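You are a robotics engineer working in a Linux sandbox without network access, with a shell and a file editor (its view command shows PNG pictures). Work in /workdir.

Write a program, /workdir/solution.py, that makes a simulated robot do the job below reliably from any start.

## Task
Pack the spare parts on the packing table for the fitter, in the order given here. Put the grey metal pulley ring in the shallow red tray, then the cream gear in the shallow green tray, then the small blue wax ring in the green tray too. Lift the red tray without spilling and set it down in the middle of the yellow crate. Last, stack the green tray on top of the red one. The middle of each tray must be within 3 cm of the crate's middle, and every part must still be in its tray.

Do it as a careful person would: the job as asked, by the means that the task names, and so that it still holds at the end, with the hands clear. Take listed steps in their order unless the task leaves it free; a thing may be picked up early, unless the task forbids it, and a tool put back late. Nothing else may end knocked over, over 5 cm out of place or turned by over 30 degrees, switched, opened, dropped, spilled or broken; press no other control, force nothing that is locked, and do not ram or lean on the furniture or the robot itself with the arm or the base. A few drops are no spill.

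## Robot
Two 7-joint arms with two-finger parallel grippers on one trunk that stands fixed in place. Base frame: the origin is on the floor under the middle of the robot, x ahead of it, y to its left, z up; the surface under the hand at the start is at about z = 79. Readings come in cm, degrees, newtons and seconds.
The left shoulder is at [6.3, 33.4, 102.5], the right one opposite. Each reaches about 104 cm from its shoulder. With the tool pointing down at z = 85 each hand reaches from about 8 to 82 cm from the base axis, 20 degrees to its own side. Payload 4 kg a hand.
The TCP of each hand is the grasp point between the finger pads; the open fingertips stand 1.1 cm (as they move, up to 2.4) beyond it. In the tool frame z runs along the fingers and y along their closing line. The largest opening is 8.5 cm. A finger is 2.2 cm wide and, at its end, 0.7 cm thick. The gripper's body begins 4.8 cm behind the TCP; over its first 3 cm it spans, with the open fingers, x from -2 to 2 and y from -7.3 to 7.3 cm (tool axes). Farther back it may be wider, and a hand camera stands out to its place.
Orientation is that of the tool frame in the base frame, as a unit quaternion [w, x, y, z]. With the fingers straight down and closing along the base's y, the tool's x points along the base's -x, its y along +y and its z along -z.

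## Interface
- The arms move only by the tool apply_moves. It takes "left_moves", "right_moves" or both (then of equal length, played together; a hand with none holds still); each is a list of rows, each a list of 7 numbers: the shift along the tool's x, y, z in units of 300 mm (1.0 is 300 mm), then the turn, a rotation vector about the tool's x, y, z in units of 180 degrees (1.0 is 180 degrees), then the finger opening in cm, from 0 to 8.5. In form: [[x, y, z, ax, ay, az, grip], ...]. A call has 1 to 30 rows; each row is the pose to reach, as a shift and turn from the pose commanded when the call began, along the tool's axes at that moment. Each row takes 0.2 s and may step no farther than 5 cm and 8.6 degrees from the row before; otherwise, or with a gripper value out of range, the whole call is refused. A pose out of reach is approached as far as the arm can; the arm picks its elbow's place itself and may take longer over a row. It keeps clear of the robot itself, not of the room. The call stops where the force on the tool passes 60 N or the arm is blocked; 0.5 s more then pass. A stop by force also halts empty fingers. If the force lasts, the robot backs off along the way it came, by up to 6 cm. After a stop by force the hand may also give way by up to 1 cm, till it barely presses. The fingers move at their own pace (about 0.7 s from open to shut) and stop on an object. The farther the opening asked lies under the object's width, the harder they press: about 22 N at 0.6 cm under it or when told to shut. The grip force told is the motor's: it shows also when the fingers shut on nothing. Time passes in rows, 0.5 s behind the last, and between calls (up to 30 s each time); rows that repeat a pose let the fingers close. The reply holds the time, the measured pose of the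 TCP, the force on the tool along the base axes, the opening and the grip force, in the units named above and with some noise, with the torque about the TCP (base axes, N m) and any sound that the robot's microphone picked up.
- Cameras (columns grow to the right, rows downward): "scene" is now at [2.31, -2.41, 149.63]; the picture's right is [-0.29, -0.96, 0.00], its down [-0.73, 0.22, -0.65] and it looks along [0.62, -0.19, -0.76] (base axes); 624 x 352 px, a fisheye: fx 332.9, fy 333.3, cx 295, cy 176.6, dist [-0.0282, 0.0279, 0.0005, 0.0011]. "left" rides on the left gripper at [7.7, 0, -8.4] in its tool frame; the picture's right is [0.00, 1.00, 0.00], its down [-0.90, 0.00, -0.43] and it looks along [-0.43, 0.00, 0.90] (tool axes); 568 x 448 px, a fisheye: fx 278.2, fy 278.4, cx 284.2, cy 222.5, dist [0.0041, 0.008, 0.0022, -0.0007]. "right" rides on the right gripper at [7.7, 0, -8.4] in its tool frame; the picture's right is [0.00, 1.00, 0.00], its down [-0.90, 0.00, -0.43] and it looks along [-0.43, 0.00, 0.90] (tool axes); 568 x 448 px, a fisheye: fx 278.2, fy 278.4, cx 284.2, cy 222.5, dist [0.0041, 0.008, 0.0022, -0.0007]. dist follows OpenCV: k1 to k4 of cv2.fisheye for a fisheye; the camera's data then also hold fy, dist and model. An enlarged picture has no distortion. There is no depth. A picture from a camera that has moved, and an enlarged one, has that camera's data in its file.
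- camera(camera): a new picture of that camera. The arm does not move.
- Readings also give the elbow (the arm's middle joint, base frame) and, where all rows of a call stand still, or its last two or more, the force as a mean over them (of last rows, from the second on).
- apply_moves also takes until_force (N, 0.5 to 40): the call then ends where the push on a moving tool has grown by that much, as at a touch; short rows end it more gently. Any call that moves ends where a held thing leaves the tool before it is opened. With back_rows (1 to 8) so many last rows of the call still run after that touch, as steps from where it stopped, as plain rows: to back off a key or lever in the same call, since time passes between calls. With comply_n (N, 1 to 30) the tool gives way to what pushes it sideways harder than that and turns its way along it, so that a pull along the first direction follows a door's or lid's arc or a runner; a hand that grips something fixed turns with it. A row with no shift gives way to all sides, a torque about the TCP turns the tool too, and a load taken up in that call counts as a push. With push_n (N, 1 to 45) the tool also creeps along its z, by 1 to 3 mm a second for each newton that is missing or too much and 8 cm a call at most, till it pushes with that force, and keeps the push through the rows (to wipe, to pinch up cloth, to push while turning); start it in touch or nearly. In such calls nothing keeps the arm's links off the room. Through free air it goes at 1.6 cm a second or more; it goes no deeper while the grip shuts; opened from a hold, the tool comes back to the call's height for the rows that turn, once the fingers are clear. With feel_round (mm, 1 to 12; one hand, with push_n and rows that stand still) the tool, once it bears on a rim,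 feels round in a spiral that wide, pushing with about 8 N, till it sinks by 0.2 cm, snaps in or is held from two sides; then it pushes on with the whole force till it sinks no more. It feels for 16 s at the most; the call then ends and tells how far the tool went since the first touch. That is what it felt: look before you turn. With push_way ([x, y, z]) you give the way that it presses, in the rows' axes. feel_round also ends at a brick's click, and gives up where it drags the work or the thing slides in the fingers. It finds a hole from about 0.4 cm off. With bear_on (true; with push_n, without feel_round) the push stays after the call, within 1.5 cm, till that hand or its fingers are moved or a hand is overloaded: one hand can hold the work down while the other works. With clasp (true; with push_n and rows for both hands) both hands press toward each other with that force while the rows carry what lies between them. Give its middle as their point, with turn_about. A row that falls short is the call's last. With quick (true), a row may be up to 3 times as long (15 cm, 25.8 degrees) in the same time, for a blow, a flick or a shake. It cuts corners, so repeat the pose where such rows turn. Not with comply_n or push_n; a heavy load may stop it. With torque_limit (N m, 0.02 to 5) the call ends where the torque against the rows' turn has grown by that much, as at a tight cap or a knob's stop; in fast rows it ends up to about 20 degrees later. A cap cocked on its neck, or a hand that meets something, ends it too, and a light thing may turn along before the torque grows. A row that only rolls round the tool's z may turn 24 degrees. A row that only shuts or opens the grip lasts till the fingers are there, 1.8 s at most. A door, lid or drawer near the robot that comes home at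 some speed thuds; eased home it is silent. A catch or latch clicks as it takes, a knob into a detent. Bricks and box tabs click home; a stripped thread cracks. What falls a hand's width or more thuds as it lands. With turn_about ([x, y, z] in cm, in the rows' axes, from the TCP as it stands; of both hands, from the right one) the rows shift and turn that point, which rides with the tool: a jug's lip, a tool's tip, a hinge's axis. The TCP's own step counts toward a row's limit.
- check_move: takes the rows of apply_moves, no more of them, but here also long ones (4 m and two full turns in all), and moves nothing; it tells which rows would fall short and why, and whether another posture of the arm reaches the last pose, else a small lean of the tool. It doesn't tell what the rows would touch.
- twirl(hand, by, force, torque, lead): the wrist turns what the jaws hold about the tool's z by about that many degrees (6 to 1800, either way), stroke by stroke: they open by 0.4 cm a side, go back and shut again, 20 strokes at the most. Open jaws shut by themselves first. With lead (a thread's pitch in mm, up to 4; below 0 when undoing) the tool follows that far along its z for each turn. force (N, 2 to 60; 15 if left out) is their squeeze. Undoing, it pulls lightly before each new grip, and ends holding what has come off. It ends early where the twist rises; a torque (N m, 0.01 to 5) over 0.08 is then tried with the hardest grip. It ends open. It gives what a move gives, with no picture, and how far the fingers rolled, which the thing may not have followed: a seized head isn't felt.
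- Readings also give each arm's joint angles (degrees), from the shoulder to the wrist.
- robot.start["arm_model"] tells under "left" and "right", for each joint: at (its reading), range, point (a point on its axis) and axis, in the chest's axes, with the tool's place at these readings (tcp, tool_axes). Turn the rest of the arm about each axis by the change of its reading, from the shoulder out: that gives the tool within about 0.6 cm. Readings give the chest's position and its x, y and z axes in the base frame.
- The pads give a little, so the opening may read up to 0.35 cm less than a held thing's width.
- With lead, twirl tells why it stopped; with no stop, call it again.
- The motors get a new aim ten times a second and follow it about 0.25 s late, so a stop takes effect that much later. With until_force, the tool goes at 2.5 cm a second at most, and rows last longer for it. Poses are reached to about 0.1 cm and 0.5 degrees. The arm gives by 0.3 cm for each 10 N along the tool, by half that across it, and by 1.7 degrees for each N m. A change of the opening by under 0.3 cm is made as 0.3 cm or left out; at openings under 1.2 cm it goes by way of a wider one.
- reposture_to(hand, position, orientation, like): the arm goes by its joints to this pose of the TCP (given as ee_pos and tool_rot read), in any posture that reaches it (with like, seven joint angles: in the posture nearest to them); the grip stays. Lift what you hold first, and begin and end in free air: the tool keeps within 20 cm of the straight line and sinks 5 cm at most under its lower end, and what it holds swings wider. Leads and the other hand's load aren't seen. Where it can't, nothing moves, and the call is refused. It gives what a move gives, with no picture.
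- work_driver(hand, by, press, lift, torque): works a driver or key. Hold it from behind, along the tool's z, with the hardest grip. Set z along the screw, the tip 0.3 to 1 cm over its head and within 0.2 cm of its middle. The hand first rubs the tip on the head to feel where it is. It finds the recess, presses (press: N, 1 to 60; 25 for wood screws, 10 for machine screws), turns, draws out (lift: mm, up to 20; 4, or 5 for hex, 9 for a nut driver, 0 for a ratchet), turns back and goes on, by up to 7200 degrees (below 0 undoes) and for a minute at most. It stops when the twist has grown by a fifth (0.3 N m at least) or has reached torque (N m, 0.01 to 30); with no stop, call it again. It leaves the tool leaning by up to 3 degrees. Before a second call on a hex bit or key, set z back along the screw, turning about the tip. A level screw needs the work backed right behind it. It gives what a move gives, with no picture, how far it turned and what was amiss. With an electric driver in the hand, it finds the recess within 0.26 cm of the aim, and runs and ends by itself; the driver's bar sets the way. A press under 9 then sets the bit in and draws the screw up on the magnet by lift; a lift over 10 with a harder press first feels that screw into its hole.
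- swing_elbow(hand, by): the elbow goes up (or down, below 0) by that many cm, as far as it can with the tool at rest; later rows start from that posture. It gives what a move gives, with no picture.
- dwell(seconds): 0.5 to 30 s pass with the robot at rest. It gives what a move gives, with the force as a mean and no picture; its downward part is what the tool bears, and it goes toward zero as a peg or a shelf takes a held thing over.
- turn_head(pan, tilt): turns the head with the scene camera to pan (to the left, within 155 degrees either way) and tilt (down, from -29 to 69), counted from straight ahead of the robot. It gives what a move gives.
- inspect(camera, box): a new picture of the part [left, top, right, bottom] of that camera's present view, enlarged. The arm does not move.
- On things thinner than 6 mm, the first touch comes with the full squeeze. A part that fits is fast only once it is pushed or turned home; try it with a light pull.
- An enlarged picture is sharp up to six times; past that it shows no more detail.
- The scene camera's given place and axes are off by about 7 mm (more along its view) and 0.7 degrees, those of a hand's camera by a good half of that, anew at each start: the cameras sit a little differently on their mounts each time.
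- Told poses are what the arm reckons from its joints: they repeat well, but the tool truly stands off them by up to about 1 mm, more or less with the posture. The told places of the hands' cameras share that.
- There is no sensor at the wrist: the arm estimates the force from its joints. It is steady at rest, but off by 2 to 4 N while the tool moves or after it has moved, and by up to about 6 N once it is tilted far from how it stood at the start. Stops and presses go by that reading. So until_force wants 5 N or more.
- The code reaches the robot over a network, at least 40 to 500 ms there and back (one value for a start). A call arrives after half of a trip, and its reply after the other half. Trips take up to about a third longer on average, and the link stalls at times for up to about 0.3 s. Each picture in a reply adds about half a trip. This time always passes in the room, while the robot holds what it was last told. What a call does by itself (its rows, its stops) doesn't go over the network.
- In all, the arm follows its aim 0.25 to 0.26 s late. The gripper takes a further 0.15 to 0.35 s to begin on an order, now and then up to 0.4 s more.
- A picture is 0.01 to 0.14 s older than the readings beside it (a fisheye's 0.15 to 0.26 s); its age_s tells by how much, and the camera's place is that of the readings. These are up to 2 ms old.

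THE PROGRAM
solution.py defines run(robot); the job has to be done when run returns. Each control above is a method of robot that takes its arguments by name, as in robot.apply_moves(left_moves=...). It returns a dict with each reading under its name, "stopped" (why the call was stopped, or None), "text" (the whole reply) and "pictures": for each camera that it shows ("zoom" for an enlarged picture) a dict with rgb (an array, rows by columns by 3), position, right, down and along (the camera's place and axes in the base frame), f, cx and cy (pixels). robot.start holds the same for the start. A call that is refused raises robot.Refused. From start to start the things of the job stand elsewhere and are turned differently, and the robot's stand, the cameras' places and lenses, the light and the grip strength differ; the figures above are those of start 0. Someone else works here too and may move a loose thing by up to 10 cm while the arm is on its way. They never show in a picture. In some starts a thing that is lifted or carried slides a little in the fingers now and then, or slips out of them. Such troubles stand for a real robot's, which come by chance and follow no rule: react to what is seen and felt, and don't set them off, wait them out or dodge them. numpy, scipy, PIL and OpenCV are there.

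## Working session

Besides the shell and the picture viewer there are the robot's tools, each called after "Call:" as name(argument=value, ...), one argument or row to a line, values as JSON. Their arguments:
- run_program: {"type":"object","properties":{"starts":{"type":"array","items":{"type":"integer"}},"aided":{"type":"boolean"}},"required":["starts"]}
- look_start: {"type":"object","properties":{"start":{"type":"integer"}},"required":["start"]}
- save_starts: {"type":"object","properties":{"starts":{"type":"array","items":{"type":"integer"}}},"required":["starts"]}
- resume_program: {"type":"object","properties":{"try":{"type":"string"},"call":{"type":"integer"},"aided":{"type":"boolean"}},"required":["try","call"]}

Start 0 reads:
time: 0.0
left_ee_pos: [45.73, 4.53, 115.84]
left_tool_rot: [0.0, 0.0, 1.0, -0.001]
left_force: [0.0, 0.0, 0.0]
left_wrist_torque: [0.0, 0.0, 0.0]
left_grip_width: 8.51
left_grip_force: 0.0
left_joint angles: [33.2, 25.6, -4.4, 52.9, 1.9, 101.5, 143.2]
left_elbow: [21.5, 23.51, 140.48]
right_ee_pos: [41.88, -46.62, 109.17]
right_tool_rot: [0.0, 0.0, 1.0, 0.0]
right_force: [0.0, 0.0, 0.0]
right_wrist_torque: [0.0, 0.0, 0.0]
right_grip_width: 8.51
right_grip_force: 0.0
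right_joint angles: [21.7, 12.6, 54.2, 88.6, -10.2, 84.1, -147.0]
right_elbow: [15.29, -30.19, 143.41]
chest position: [0.01, -0.0, 102.48]
chest axes: [[1.0, 0.0, 0.0], [0.0, 1.0, 0.0], [0.0, 0.0, 1.0]]
head pan, tilt: [-16.9, 49.6]
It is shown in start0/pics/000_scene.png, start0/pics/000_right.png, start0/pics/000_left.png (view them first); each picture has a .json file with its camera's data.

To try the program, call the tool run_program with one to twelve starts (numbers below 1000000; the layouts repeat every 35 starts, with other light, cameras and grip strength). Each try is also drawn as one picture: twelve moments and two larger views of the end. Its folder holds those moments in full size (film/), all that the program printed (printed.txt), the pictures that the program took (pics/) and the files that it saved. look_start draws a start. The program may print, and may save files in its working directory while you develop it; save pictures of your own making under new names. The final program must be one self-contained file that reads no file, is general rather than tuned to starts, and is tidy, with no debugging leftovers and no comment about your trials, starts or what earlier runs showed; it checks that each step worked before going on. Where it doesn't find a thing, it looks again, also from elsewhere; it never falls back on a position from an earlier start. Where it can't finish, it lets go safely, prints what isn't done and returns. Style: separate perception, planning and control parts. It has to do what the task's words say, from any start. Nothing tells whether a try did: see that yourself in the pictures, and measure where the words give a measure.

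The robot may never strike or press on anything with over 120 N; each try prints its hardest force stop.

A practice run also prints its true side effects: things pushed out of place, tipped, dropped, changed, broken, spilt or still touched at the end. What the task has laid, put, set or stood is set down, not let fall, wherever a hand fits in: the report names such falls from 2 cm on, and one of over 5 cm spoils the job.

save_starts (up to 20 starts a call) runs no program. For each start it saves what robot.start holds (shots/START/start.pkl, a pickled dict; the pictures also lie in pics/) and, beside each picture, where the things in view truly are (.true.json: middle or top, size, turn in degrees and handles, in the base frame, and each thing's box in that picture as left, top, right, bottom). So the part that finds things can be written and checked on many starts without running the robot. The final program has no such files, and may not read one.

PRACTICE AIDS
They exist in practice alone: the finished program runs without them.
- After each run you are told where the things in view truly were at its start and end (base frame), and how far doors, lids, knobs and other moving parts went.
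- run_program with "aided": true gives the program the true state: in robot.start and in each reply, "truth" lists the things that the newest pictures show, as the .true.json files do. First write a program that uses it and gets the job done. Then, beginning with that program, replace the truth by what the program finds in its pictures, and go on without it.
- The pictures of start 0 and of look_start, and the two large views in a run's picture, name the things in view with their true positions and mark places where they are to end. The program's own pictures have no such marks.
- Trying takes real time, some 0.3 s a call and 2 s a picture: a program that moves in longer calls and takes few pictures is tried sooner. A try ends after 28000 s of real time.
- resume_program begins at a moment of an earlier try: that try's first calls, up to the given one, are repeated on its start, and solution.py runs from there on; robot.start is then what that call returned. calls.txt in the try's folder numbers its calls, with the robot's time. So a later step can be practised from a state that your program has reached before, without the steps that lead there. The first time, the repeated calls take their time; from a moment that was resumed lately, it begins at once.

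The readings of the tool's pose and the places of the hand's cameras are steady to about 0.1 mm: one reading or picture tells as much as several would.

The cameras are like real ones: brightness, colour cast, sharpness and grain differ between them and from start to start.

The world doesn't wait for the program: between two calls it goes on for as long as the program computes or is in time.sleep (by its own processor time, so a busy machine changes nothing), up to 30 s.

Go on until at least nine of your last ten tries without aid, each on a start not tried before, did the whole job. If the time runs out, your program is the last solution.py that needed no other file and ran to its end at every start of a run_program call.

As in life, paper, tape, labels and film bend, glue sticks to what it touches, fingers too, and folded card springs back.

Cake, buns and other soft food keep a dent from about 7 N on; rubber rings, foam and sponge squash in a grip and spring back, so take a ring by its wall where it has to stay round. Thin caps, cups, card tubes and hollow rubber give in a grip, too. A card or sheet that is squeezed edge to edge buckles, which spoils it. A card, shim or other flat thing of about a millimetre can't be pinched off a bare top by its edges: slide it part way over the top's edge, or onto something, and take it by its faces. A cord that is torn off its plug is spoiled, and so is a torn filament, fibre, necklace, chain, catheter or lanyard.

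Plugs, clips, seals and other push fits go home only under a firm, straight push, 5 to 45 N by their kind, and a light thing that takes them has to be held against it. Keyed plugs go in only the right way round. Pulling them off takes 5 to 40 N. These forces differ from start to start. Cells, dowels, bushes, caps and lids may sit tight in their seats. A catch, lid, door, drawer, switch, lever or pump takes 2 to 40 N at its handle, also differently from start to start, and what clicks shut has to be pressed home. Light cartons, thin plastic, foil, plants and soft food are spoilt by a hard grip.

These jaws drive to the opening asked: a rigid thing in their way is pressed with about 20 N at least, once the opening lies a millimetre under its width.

```bash
cd /workdir; ls -laR . | head -50; cat start0/pics/*.json; nproc; free -g; python3 -c "import cv2, scipy, numpy; print(cv2.__version__, scipy.__version__, numpy.__version__)"
```

```text
.:
total 16
drwxr-xr-x  4 agent agent 4096 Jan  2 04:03 .
drwxr-xr-x 22 root  root  4096 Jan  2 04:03 ..
drwxr-xr-x  2 agent agent 4096 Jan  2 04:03 pics
drwxr-xr-x  3 agent agent 4096 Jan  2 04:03 start0

./pics:
total 8
drwxr-xr-x 2 agent agent 4096 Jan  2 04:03 .
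drwxr-xr-x 4 agent agent 4096 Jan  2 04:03 ..

./start0:
total 12
drwxr-xr-x 3 agent agent 4096 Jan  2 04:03 .
drwxr-xr-x 4 agent agent 4096 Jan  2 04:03 ..
drwxr-xr-x 2 agent agent 4096 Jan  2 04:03 pics

./start0/pics:
total 1052
drwxr-xr-x 2 agent agent   4096 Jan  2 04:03 .
drwxr-xr-x 3 agent agent   4096 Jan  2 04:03 ..
-rw-r--r-- 1 agent agent    263 Jan  1  1970 000_left.json
-rw-r--r-- 1 agent agent 360854 Jan  1  1970 000_left.png
-rw-r--r-- 1 agent agent    268 Jan  1  1970 000_right.json
-rw-r--r-- 1 agent agent 333423 Jan  1  1970 000_right.png
-rw-r--r-- 1 agent agent    272 Jan  1  1970 000_scene.json
-rw-r--r-- 1 agent agent 353609 Jan  1  1970 000_scene.png
{"position": [38.1, 4.62, 124.34], "right": [-0.0006, 1.0, 0.0], "down": [0.9024, 0.0005, 0.4308], "along": [0.4308, 0.0003, -0.9024], "f": 278.2, "cx": 284.2, "cy": 222.5, "fy": 278.4, "dist": [0.0041, 0.008, 0.0022, -0.0007], "model": "fisheye", "age_s": 0.237}{"position": [34.21, -46.7, 117.58], "right": [-0.0012, 1.0, 0.0011], "down": [0.9025, 0.0006, 0.4306], "along": [0.4306, 0.0014, -0.9025], "f": 278.2, "cx": 284.2, "cy": 222.5, "fy": 278.4, "dist": [0.0041, 0.008, 0.0022, -0.0007], "model": "fisheye", "age_s": 0.231}{"position": [2.31, -2.41, 149.63], "right": [-0.2913, -0.9566, 0.0], "down": [-0.7282, 0.2218, -0.6485], "along": [0.6204, -0.1889, -0.7612], "f": 332.9, "cx": 295.0, "cy": 176.6, "fy": 333.3, "dist": [-0.0282, 0.0279, 0.0005, 0.0011], "model": "fisheye", "age_s": 0.188}2
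               total        used        free      shared  buff/cache   available
Mem:               3           0           3           0           0           3
Swap:              0           0           0
4.12.0 1.16.1 2.3.5
```

View /workdir/start0/pics/000_scene.png

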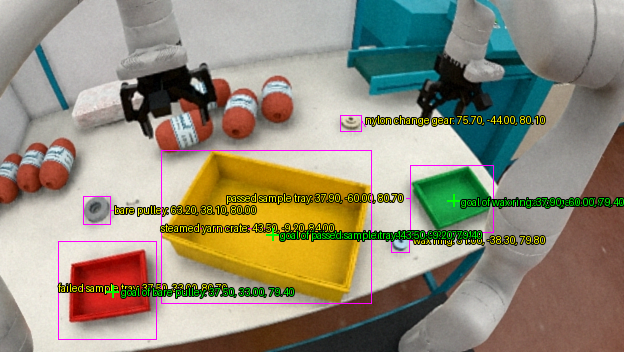

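View /workdir/start0/pics/000_right.png

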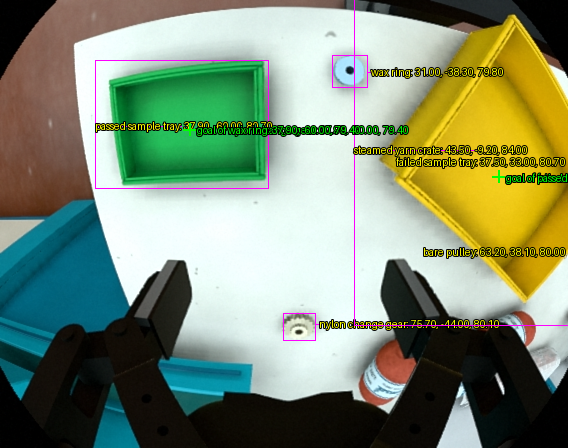

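View /workdir/start0/pics/000_left.png

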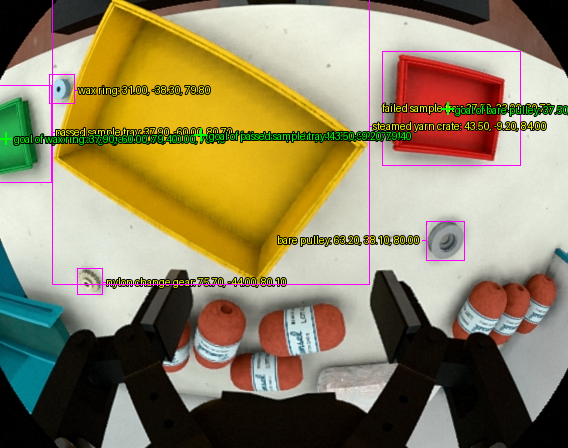

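Call:
save_starts(
  starts=[0,1,2,3,4,5,6,7,8,9,10,11,12,13,14,15,16,17,18,19],
)

```text
shots/0: start.pkl, pics/000_scene.true.json, pics/000_right.true.json, pics/000_left.true.json
shots/1: start.pkl, pics/000_scene.true.json, pics/000_right.true.json, pics/000_left.true.json
shots/2: start.pkl, pics/000_scene.true.json, pics/000_right.true.json, pics/000_left.true.json
shots/3: start.pkl, pics/000_scene.true.json, pics/000_right.true.json, pics/000_left.true.json
shots/4: start.pkl, pics/000_scene.true.json, pics/000_right.true.json, pics/000_left.true.json
shots/5: start.pkl, pics/000_scene.true.json, pics/000_right.true.json, pics/000_left.true.json
shots/6: start.pkl, pics/000_scene.true.json, pics/000_right.true.json, pics/000_left.true.json
shots/7: start.pkl, pics/000_scene.true.json, pics/000_right.true.json, pics/000_left.true.json
shots/8: start.pkl, pics/000_scene.true.json, pics/000_right.true.json, pics/000_left.true.json
shots/9: start.pkl, pics/000_scene.true.json, pics/000_right.true.json, pics/000_left.true.json
shots/10: start.pkl, pics/000_scene.true.json, pics/000_right.true.json, pics/000_left.true.json
shots/11: start.pkl, pics/000_scene.true.json, pics/000_right.true.json, pics/000_left.true.json
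shots/12: start.pkl, pics/000_scene.true.json, pics/000_right.true.json, pics/000_left.true.json
shots/13: start.pkl, pics/000_scene.true.json, pics/000_right.true.json, pics/000_left.true.json
shots/14: start.pkl, pics/000_scene.true.json, pics/000_right.true.json, pics/000_left.true.json
shots/15: start.pkl, pics/000_scene.true.json, pics/000_right.true.json, pics/000_left.true.json
shots/16: start.pkl, pics/000_scene.true.json, pics/000_right.true.json, pics/000_left.true.json
shots/17: start.pkl, pics/000_scene.true.json, pics/000_right.true.json, pics/000_left.true.json
shots/18: start.pkl, pics/000_scene.true.json, pics/000_right.true.json, pics/000_left.true.json
shots/19: start.pkl, pics/000_scene.true.json, pics/000_right.true.json, pics/000_left.true.json
```

```bash
cd /workdir; ls shots/0 shots/0/pics; cat shots/0/pics/000_scene.true.json; echo; cat shots/0/pics/000_left.true.json; python3 -c "
import pickle
d=pickle.load(open('shots/0/start.pkl','rb'))
for k,v in d.items():
    if k=='pictures':
        for c,p in v.items():
            print(c,{a:(b.shape if a=='rgb' else b) for a,b in p.items()})
    else: print(k,repr(v))
"
```

```text
shots/0:
pics
start.pkl

shots/0/pics:
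000_left.json
000_left.png
000_left.true.json
000_right.json
000_right.png
000_right.true.json
000_scene.json
000_scene.png
000_scene.true.json
{"time_s": 0.0, "things": [{"name": "bare pulley", "centre": [63.2, 38.1, 80.0], "size": [8.0, 7.6, 2.0], "yaw": -25.0, "tilt": 0, "foot_top_z": [79.0, 81.0], "box": [83, 196, 110, 224]}, {"name": "failed sample tray", "top": [37.5, 33.0, 79.4], "size": [18.4, 12.4], "yaw": -90.0}, {"name": "nylon change gear", "centre": [75.7, -44.0, 80.1], "size": [5.9, 5.9, 2.2], "yaw": -37.0, "tilt": 0, "foot_top_z": [79.0, 81.2], "box": [340, 115, 361, 131]}, {"name": "passed sample tray", "top": [37.9, -60.0, 79.4], "size": [18.4, 12.4], "yaw": -90.0}, {"name": "wax ring", "centre": [31.0, -38.3, 79.8], "size": [3.9, 3.9, 1.6], "yaw": -72.0, "tilt": 0, "foot_top_z": [79.0, 80.6], "box": [391, 234, 409, 252]}, {"name": "failed sample tray", "centre": [37.5, 33.0, 80.7], "size": [21.6, 15.6, 3.5], "yaw": -90.0, "tilt": 0, "foot_top_z": [79.0, 82.5], "box": [58, 241, 156, 339]}, {"name": "steamed yarn crate", "top": [43.5, -9.2, 79.4], "size": [38.4, 24.4], "yaw": 57.0}, {"name": "passed sample tray", "centre": [37.9, -60.0, 80.7], "size": [21.6, 15.6, 3.5], "yaw": -90.0, "tilt": 0, "foot_top_z": [79.0, 82.5], "box": [410, 165, 493, 232]}, {"name": "steamed yarn crate", "centre": [43.5, -9.2, 84.0], "size": [41.6, 27.6, 10.0], "yaw": 57.0, "tilt": 0, "foot_top_z": [79.0, 89.0], "box": [161, 150, 371, 303]}]}
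{"time_s": 0.0, "things": [{"name": "bare pulley", "centre": [63.2, 38.1, 80.0], "size": [8.0, 7.6, 2.0], "yaw": -25.0, "tilt": 0, "foot_top_z": [79.0, 81.0], "box": [426, 221, 464, 260]}, {"name": "failed sample tray", "top": [37.5, 33.0, 79.4], "size": [18.4, 12.4], "yaw": -90.0}, {"name": "nylon change gear", "centre": [75.7, -44.0, 80.1], "size": [5.9, 5.9, 2.2], "yaw": -37.0, "tilt": 0, "foot_top_z": [79.0, 81.2], "box": [77, 268, 102, 294]}, {"name": "passed sample tray", "top": [37.9, -60.0, 79.4], "size": [18.4, 12.4], "yaw": -90.0}, {"name": "wax ring", "centre": [31.0, -38.3, 79.8], "size": [3.9, 3.9, 1.6], "yaw": -72.0, "tilt": 0, "foot_top_z": [79.0, 80.6], "box": [49, 74, 74, 103]}, {"name": "failed sample tray", "centre": [37.5, 33.0, 80.7], "size": [21.6, 15.6, 3.5], "yaw": -90.0, "tilt": 0, "foot_top_z": [79.0, 82.5], "box": [382, 51, 520, 165]}, {"name": "steamed yarn crate", "top": [43.5, -9.2, 79.4], "size": [38.4, 24.4], "yaw": 57.0}, {"name": "passed sample tray", "centre": [37.9, -60.0, 80.7], "size": [21.6, 15.6, 3.5], "yaw": -90.0, "tilt": 0, "foot_top_z": [79.0, 82.5], "box": [-36, 85, 51, 182]}, {"name": "steamed yarn crate", "centre": [43.5, -9.2, 84.0], "size": [41.6, 27.6, 10.0], "yaw": 57.0, "tilt": 0, "foot_top_z": [79.0, 89.0], "box": [52, -26, 369, 284]}]}stopped None
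text 'time: 0.0\nleft_ee_pos: [45.73, 4.53, 115.84]\nleft_tool_rot: [0.0, 0.0, 1.0, -0.001]\nleft_force: [0.0, 0.0, 0.0]\nleft_wrist_torque: [0.0, 0.0, 0.0]\nleft_grip_width: 8.51\nleft_grip_force: 0.0\nleft_joint angles: [33.2, 25.6, -4.4, 52.9, 1.9, 101.5, 143.2]\nleft_elbow: [21.5, 23.51, 140.48]\nright_ee_pos: [41.88, -46.62, 109.17]\nright_tool_rot: [0.0, 0.0, 1.0, 0.0]\nright_force: [0.0, 0.0, 0.0]\nright_wrist_torque: [0.0, 0.0, 0.0]\nright_grip_width: 8.51\nright_grip_force: 0.0\nright_joint angles: [21.7, 12.6, 54.2, 88.6, -10.2, 84.1, -147.0]\nright_elbow: [15.29, -30.19, 143.41]\nchest position: [0.01, -0.0, 102.48]\nchest axes: [[1.0, 0.0, 0.0], [0.0, 1.0, 0.0], [0.0, 0.0, 1.0]]\nhead pan, tilt: [-16.9, 49.6]'
time 0.0
left_ee_pos [45.73, 4.53, 115.84]
left_tool_rot [0.0, 0.0, 1.0, -0.001]
left_force [0.0, 0.0, 0.0]
left_wrist_torque [0.0, 0.0, 0.0]
left_grip_width 8.51
left_grip_force 0.0
left_joint angles [33.2, 25.6, -4.4, 52.9, 1.9, 101.5, 143.2]
left_elbow [21.5, 23.51, 140.48]
right_ee_pos [41.88, -46.62, 109.17]
right_tool_rot [0.0, 0.0, 1.0, 0.0]
right_force [0.0, 0.0, 0.0]
right_wrist_torque [0.0, 0.0, 0.0]
right_grip_width 8.51
right_grip_force 0.0
right_joint angles [21.7, 12.6, 54.2, 88.6, -10.2, 84.1, -147.0]
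right_elbow [15.29, -30.19, 143.41]
chest position [0.01, -0.0, 102.48]
chest axes [[1.0, 0.0, 0.0], [0.0, 1.0, 0.0], [0.0, 0.0, 1.0]]
head pan, tilt [-16.9, 49.6]
scene {'position': array([  2.31,  -2.41, 149.63]), 'right': array([-0.2913, -0.9566,  0.    ]), 'down': array([-0.7282,  0.2218, -0.6485]), 'along': array([ 0.6204, -0.1889, -0.7612]), 'f': 332.9, 'cx': 295.0, 'cy': 176.6, 'fy': 333.3, 'dist': array([-0.0282,  0.0279,  0.0005,  0.0011]), 'model': 'fisheye', 'age_s': 0.188, 'rgb': (352, 624, 3)}
right {'position': array([ 34.21, -46.7 , 117.58]), 'right': array([-0.0012,  1.    ,  0.0011]), 'down': array([9.025e-01, 6.000e-04, 4.306e-01]), 'along': array([ 0.4306,  0.0014, -0.9025]), 'f': 278.2, 'cx': 284.2, 'cy': 222.5, 'fy': 278.4, 'dist': array([ 0.0041,  0.008 ,  0.0022, -0.0007]), 'model': 'fisheye', 'age_s': 0.231, 'rgb': (448, 568, 3)}
left {'position': array([ 38.1 ,   4.62, 124.34]), 'right': array([-6.e-04,  1.e+00,  0.e+00]), 'down': array([9.024e-01, 5.000e-04, 4.308e-01]), 'along': array([ 4.308e-01,  3.000e-04, -9.024e-01]), 'f': 278.2, 'cx': 284.2, 'cy': 222.5, 'fy': 278.4, 'dist': array([ 0.0041,  0.008 ,  0.0022, -0.0007]), 'model': 'fisheye', 'age_s': 0.237, 'rgb': (448, 568, 3)}
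arm_model {'left': {'at': [33.2, 25.58, -4.4, 52.88, 1.91, 101.55, 143.23], 'range': [[-175.0, 175.0], [-126.0, 126.0], [-175.0, 175.0], [2.0, 145.0], [-175.0, 175.0], [-117.0, 117.0], [-175.0, 175.0]], 'point': [[6.0, 33.0, -12.84], [6.29, 33.45, 0.0], [14.24, 29.01, 18.98], [21.46, 23.53, 37.97], [37.43, 10.8, 42.19], [45.73, 4.57, 44.32], [45.73, 4.54, 27.57]], 'axis': [[0.0, 0.0, -1.0], [0.5475, 0.8368, 0.0], [0.3612, -0.2364, 0.902], [0.6039, 0.7964, -0.0331], [0.7846, -0.5865, 0.2012], [0.5988, 0.8009, -0.0005], [0.0006, -0.001, -1.0]], 'slides': [False, False, False, False, False, False, False], 'tcp': [45.73, 4.53, 13.37], 'tool_axes': [[-1.0, 0.0002, -0.0006], [0.0002, 1.0, -0.001], [0.0006, -0.001, -1.0]]}, 'right': {'at': [21.68, 12.56, 54.24, 88.55, -10.22, 84.1, -147.03], 'range': [[-175.0, 175.0], [-126.0, 126.0], [-175.0, 175.0], [2.0, 145.0], [-175.0, 175.0], [-117.0, 117.0], [-175.0, 175.0]], 'point': [[6.0, -33.0, -12.84], [6.2, -33.5, 0.0], [10.69, -32.4, 20.53], [15.27, -30.18, 40.96], [33.0, -40.93, 38.71], [41.85, -46.64, 37.62], [41.86, -46.63, 20.88]], 'axis': [[0.0, 0.0, 1.0], [-0.3694, 0.9293, 0.0], [-0.2021, -0.0803, -0.9761], [0.5201, 0.8357, -0.1764], [-0.8347, 0.5411, 0.1024], [0.544, 0.8391, 0.0001], [-0.0004, 0.0001, 1.0]], 'slides': [False, False, False, False, False, False, False], 'tcp': [41.87, -46.63, 6.67], 'tool_axes': [[-1.0, -0.0003, -0.0004], [-0.0003, 1.0, -0.0001], [0.0004, -0.0001, -1.0]]}}
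```

Call:
save_starts(
  starts=[20,21,22,23,24,25,26,27,28,29,30,31,32,33,34,35,36,37,38,39],
)

```text
shots/20: start.pkl, pics/000_scene.true.json, pics/000_right.true.json, pics/000_left.true.json
shots/21: start.pkl, pics/000_scene.true.json, pics/000_right.true.json, pics/000_left.true.json
shots/22: start.pkl, pics/000_scene.true.json, pics/000_right.true.json, pics/000_left.true.json
shots/23: start.pkl, pics/000_scene.true.json, pics/000_right.true.json, pics/000_left.true.json
shots/24: start.pkl, pics/000_scene.true.json, pics/000_right.true.json, pics/000_left.true.json
shots/25: start.pkl, pics/000_scene.true.json, pics/000_right.true.json, pics/000_left.true.json
shots/26: start.pkl, pics/000_scene.true.json, pics/000_right.true.json, pics/000_left.true.json
shots/27: start.pkl, pics/000_scene.true.json, pics/000_right.true.json, pics/000_left.true.json
shots/28: start.pkl, pics/000_scene.true.json, pics/000_right.true.json, pics/000_left.true.json
shots/29: start.pkl, pics/000_scene.true.json, pics/000_right.true.json, pics/000_left.true.json
shots/30: start.pkl, pics/000_scene.true.json, pics/000_right.true.json, pics/000_left.true.json
shots/31: start.pkl, pics/000_scene.true.json, pics/000_right.true.json, pics/000_left.true.json
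shots/32: start.pkl, pics/000_scene.true.json, pics/000_right.true.json, pics/000_left.true.json
shots/33: start.pkl, pics/000_scene.true.json, pics/000_right.true.json, pics/000_left.true.json
shots/34: start.pkl, pics/000_scene.true.json, pics/000_right.true.json, pics/000_left.true.json
shots/35: start.pkl, pics/000_scene.true.json, pics/000_right.true.json, pics/000_left.true.json
shots/36: start.pkl, pics/000_scene.true.json, pics/000_right.true.json, pics/000_left.true.json
shots/37: start.pkl, pics/000_scene.true.json, pics/000_right.true.json, pics/000_left.true.json
shots/38: start.pkl, pics/000_scene.true.json, pics/000_right.true.json, pics/000_left.true.json
shots/39: start.pkl, pics/000_scene.true.json, pics/000_right.true.json, pics/000_left.true.json
```

```bash
cd /workdir; mkdir -p dev; cat > dev/table.py <<'E'
import pickle, json, glob
for s in range(40):
    d=pickle.load(open(f'shots/{s}/start.pkl','rb'))
    T={}
    seen={}
    for c in ['scene','left','right']:
        for t in json.load(open(f'shots/{s}/pics/000_{c}.true.json'))['things']:
            if 'centre' in t: T[t['name']]=t; seen.setdefault(t['name'],[]).append(c[0])
    print(s,'L',d['left_ee_pos'],'R',d['right_ee_pos'],d['head pan, tilt'],d['chest position'])
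    for n in sorted(T):
        t=T[n]; print('    ',n.ljust(20),t['centre'],t['size'],t['yaw'],t['foot_top_z'],''.join(seen[n]))
E
python3 dev/table.py
```

```text
0 L [45.73, 4.53, 115.84] R [41.88, -46.62, 109.17] [-16.9, 49.6] [0.01, -0.0, 102.48]
     bare pulley          [63.2, 38.1, 80.0] [8.0, 7.6, 2.0] -25.0 [79.0, 81.0] slr
     failed sample tray   [37.5, 33.0, 80.7] [21.6, 15.6, 3.5] -90.0 [79.0, 82.5] slr
     nylon change gear    [75.7, -44.0, 80.1] [5.9, 5.9, 2.2] -37.0 [79.0, 81.2] slr
     passed sample tray   [37.9, -60.0, 80.7] [21.6, 15.6, 3.5] -90.0 [79.0, 82.5] slr
     steamed yarn crate   [43.5, -9.2, 84.0] [41.6, 27.6, 10.0] 57.0 [79.0, 89.0] slr
     wax ring             [31.0, -38.3, 79.8] [3.9, 3.9, 1.6] -72.0 [79.0, 80.6] slr
1 L [53.97, 6.35, 110.39] R [38.24, -25.59, 112.92] [3.6, 54.2] [0.02, -0.0, 102.48]
     bare pulley          [51.8, 28.9, 80.0] [8.0, 7.6, 2.0] -133.0 [79.0, 81.0] slr
     failed sample tray   [51.1, 53.0, 80.7] [21.6, 15.6, 3.5] -90.0 [79.0, 82.5] slr
     nylon change gear    [50.9, -37.0, 80.1] [5.9, 5.9, 2.2] -152.0 [79.0, 81.2] slr
     passed sample tray   [57.2, -58.5, 80.7] [21.6, 15.6, 3.5] -90.0 [79.0, 82.5] slr
     steamed yarn crate   [62.0, -6.0, 84.0] [41.6, 27.6, 10.0] 167.0 [79.0, 89.0] slr
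     wax ring             [58.3, -37.7, 79.8] [3.9, 3.9, 1.6] 88.0 [79.0, 80.6] slr
2 L [45.47, 6.78, 108.98] R [48.21, -25.09, 106.96] [-2.0, 44.6] [-0.01, 0.01, 102.48]
     bare pulley          [52.4, 33.8, 80.0] [8.0, 7.6, 2.0] -6.0 [79.0, 81.0] slr
     failed sample tray   [61.0, 55.3, 80.7] [21.6, 15.6, 3.5] -90.0 [79.0, 82.5] slr
     nylon change gear    [52.4, -43.9, 80.1] [5.9, 5.9, 2.2] 108.0 [79.0, 81.2] slr
     passed sample tray   [68.0, -48.5, 80.7] [21.6, 15.6, 3.5] -90.0 [79.0, 82.5] slr
     steamed yarn crate   [49.2, -2.5, 84.0] [41.6, 27.6, 10.0] 86.0 [79.0, 89.0] slr
     wax ring             [40.0, -38.3, 79.8] [3.9, 3.9, 1.6] -29.0 [79.0, 80.6] slr
3 L [42.18, 18.16, 109.9] R [44.83, -10.34, 112.76] [23.2, 54.8] [-0.01, -0.0, 102.49]
     bare pulley          [71.9, 33.6, 80.0] [8.0, 7.6, 2.0] 130.0 [79.0, 81.0] slr
     failed sample tray   [28.6, 54.5, 80.7] [21.6, 15.6, 3.5] -90.0 [79.0, 82.5] slr
     nylon change gear    [71.4, -18.3, 80.1] [5.9, 5.9, 2.2] 120.0 [79.0, 81.2] slr
     passed sample tray   [38.1, -26.4, 80.7] [21.6, 15.6, 3.5] -90.0 [79.0, 82.5] slr
     steamed yarn crate   [39.7, 9.1, 84.0] [41.6, 27.6, 10.0] -167.0 [79.0, 89.0] slr
     wax ring             [53.4, -19.1, 79.8] [3.9, 3.9, 1.6] 35.0 [79.0, 80.6] slr
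4 L [44.11, 61.22, 104.64] R [39.77, -23.09, 116.3] [14.9, 68.8] [0.01, -0.0, 102.47]
     bare pulley          [90.0, 26.0, 80.0] [8.0, 7.6, 2.0] -58.0 [79.0, 81.0] slr
     failed sample tray   [43.7, 60.8, 80.7] [21.6, 15.6, 3.5] -90.0 [79.0, 82.5] slr
     nylon change gear    [52.7, -47.0, 80.1] [5.9, 5.9, 2.2] -24.0 [79.0, 81.2] slr
     passed sample tray   [39.3, -52.0, 80.7] [21.6, 15.6, 3.5] -90.0 [79.0, 82.5] slr
     wax ring             [49.4, -19.0, 79.8] [3.9, 3.9, 1.6] -151.0 [79.0, 80.6] slr
5 L [48.62, 53.86, 109.67] R [45.91, -37.56, 111.33] [-10.3, 51.4] [0.01, 0.01, 102.49]
     bare pulley          [85.6, 28.8, 80.0] [8.0, 7.6, 2.0] 35.0 [79.0, 81.0] slr
     cartridge fuse       [73.0, 35.7, 79.5] [3.8, 1.0, 1.0] -90.0 [79.0, 80.0] slr
     failed sample tray   [47.1, 43.7, 80.7] [21.6, 15.6, 3.5] -90.0 [79.0, 82.5] slr
     nylon change gear    [87.0, -40.3, 80.1] [5.9, 5.9, 2.2] -66.0 [79.0, 81.2] slr
     passed sample tray   [55.9, -64.0, 80.7] [21.6, 15.6, 3.5] -90.0 [79.0, 82.5] slr
     steamed yarn crate   [48.1, -12.7, 84.0] [41.6, 27.6, 10.0] 10.0 [79.0, 89.0] slr
     wax ring             [59.3, -45.9, 79.8] [3.9, 3.9, 1.6] -180.0 [79.0, 80.6] slr
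6 L [36.67, 49.84, 113.71] R [47.32, -41.14, 107.01] [3.0, 61.9] [-0.0, 0.01, 102.48]
     bare pulley          [73.5, 30.0, 80.0] [8.0, 7.6, 2.0] 101.0 [79.0, 81.0] slr
     cartridge fuse       [63.0, 41.2, 79.5] [3.8, 1.0, 1.0] -90.0 [79.0, 80.0] slr
     failed sample tray   [52.2, 42.3, 80.7] [21.6, 15.6, 3.5] -90.0 [79.0, 82.5] slr
     nylon change gear    [69.4, -48.4, 80.1] [5.9, 5.9, 2.2] 33.0 [79.0, 81.2] slr
     passed sample tray   [50.8, -49.5, 80.7] [21.6, 15.6, 3.5] -90.0 [79.0, 82.5] slr
     steamed yarn crate   [53.0, -9.1, 84.0] [41.6, 27.6, 10.0] -5.0 [79.0, 89.0] slr
     wax ring             [26.0, -36.6, 79.8] [3.9, 3.9, 1.6] -54.0 [79.0, 80.6] slr
7 L [41.87, 19.03, 107.9] R [42.64, -17.39, 110.71] [17.1, 40.1] [-0.0, 0.01, 102.49]
     bare pulley          [86.2, 30.5, 80.0] [8.0, 7.6, 2.0] -132.0 [79.0, 81.0] slr
     failed sample tray   [33.8, 53.7, 80.7] [21.6, 15.6, 3.5] -90.0 [79.0, 82.5] slr
     nylon change gear    [45.1, -19.3, 80.1] [5.9, 5.9, 2.2] -120.0 [79.0, 81.2] slr
     passed sample tray   [63.1, -39.4, 80.7] [21.6, 15.6, 3.5] -90.0 [79.0, 82.5] slr
     steamed yarn crate   [54.9, 19.9, 84.0] [41.6, 27.6, 10.0] 10.0 [79.0, 89.0] slr
     wax ring             [30.1, -5.1, 79.8] [3.9, 3.9, 1.6] 42.0 [79.0, 80.6] slr
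8 L [45.97, -0.53, 115.56] R [43.28, -45.43, 108.78] [-2.1, 68.8] [0.0, -0.0, 102.46]
     bare pulley          [69.1, 12.1, 80.0] [8.0, 7.6, 2.0] -9.0 [79.0, 81.0] slr
     failed sample tray   [46.9, 26.5, 80.7] [21.6, 15.6, 3.5] -90.0 [79.0, 82.5] slr
     nylon change gear    [72.4, -38.8, 80.1] [5.9, 5.9, 2.2] 140.0 [79.0, 81.2] slr
     passed sample tray   [41.7, -63.5, 80.7] [21.6, 15.6, 3.5] -90.0 [79.0, 82.5] slr
     steamed yarn crate   [49.0, -14.3, 84.0] [41.6, 27.6, 10.0] -90.0 [79.0, 89.0] slr
     wax ring             [29.6, -28.7, 79.8] [3.9, 3.9, 1.6] -134.0 [79.0, 80.6] slr
9 L [41.98, 18.76, 115.41] R [43.38, -15.23, 110.32] [9.1, 58.5] [-0.01, -0.01, 102.48]
     bare pulley          [79.2, 34.0, 80.0] [8.0, 7.6, 2.0] -33.0 [79.0, 81.0] slr
     failed sample tray   [51.7, 60.5, 80.7] [21.6, 15.6, 3.5] -90.0 [79.0, 82.5] slr
     nylon change gear    [61.3, -28.2, 80.1] [5.9, 5.9, 2.2] 78.0 [79.0, 81.2] slr
     passed sample tray   [40.2, -33.7, 80.7] [21.6, 15.6, 3.5] -90.0 [79.0, 82.5] slr
     steamed yarn crate   [44.1, 11.9, 84.0] [41.6, 27.6, 10.0] 12.0 [79.0, 89.0] slr
     wax ring             [41.3, -18.6, 79.8] [3.9, 3.9, 1.6] 133.0 [79.0, 80.6] slr
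10 L [48.55, 24.38, 107.48] R [42.5, -17.52, 113.05] [0.4, 68.8] [-0.01, -0.02, 102.47]
     bare pulley          [60.2, 60.6, 80.0] [8.0, 7.6, 2.0] 69.0 [79.0, 81.0] slr
     cartridge fuse       [63.0, 50.0, 79.5] [3.8, 1.0, 1.0] -90.0 [79.0, 80.0] slr
     failed sample tray   [29.6, 46.5, 80.7] [21.6, 15.6, 3.5] -90.0 [79.0, 82.5] slr
     nylon change gear    [59.0, -37.7, 80.1] [5.9, 5.9, 2.2] -106.0 [79.0, 81.2] slr
     passed sample tray   [42.2, -36.1, 80.7] [21.6, 15.6, 3.5] -90.0 [79.0, 82.5] slrTraceback (most recent call last):
  File "/workdir/dev/table.py", line 11, in <module>
    t=T[n]; print('    ',n.ljust(20),t['centre'],t['size'],t['yaw'],t['foot_top_z'],''.join(seen[n]))
                                                 ~^^^^^^^^
KeyError: 'size'
```

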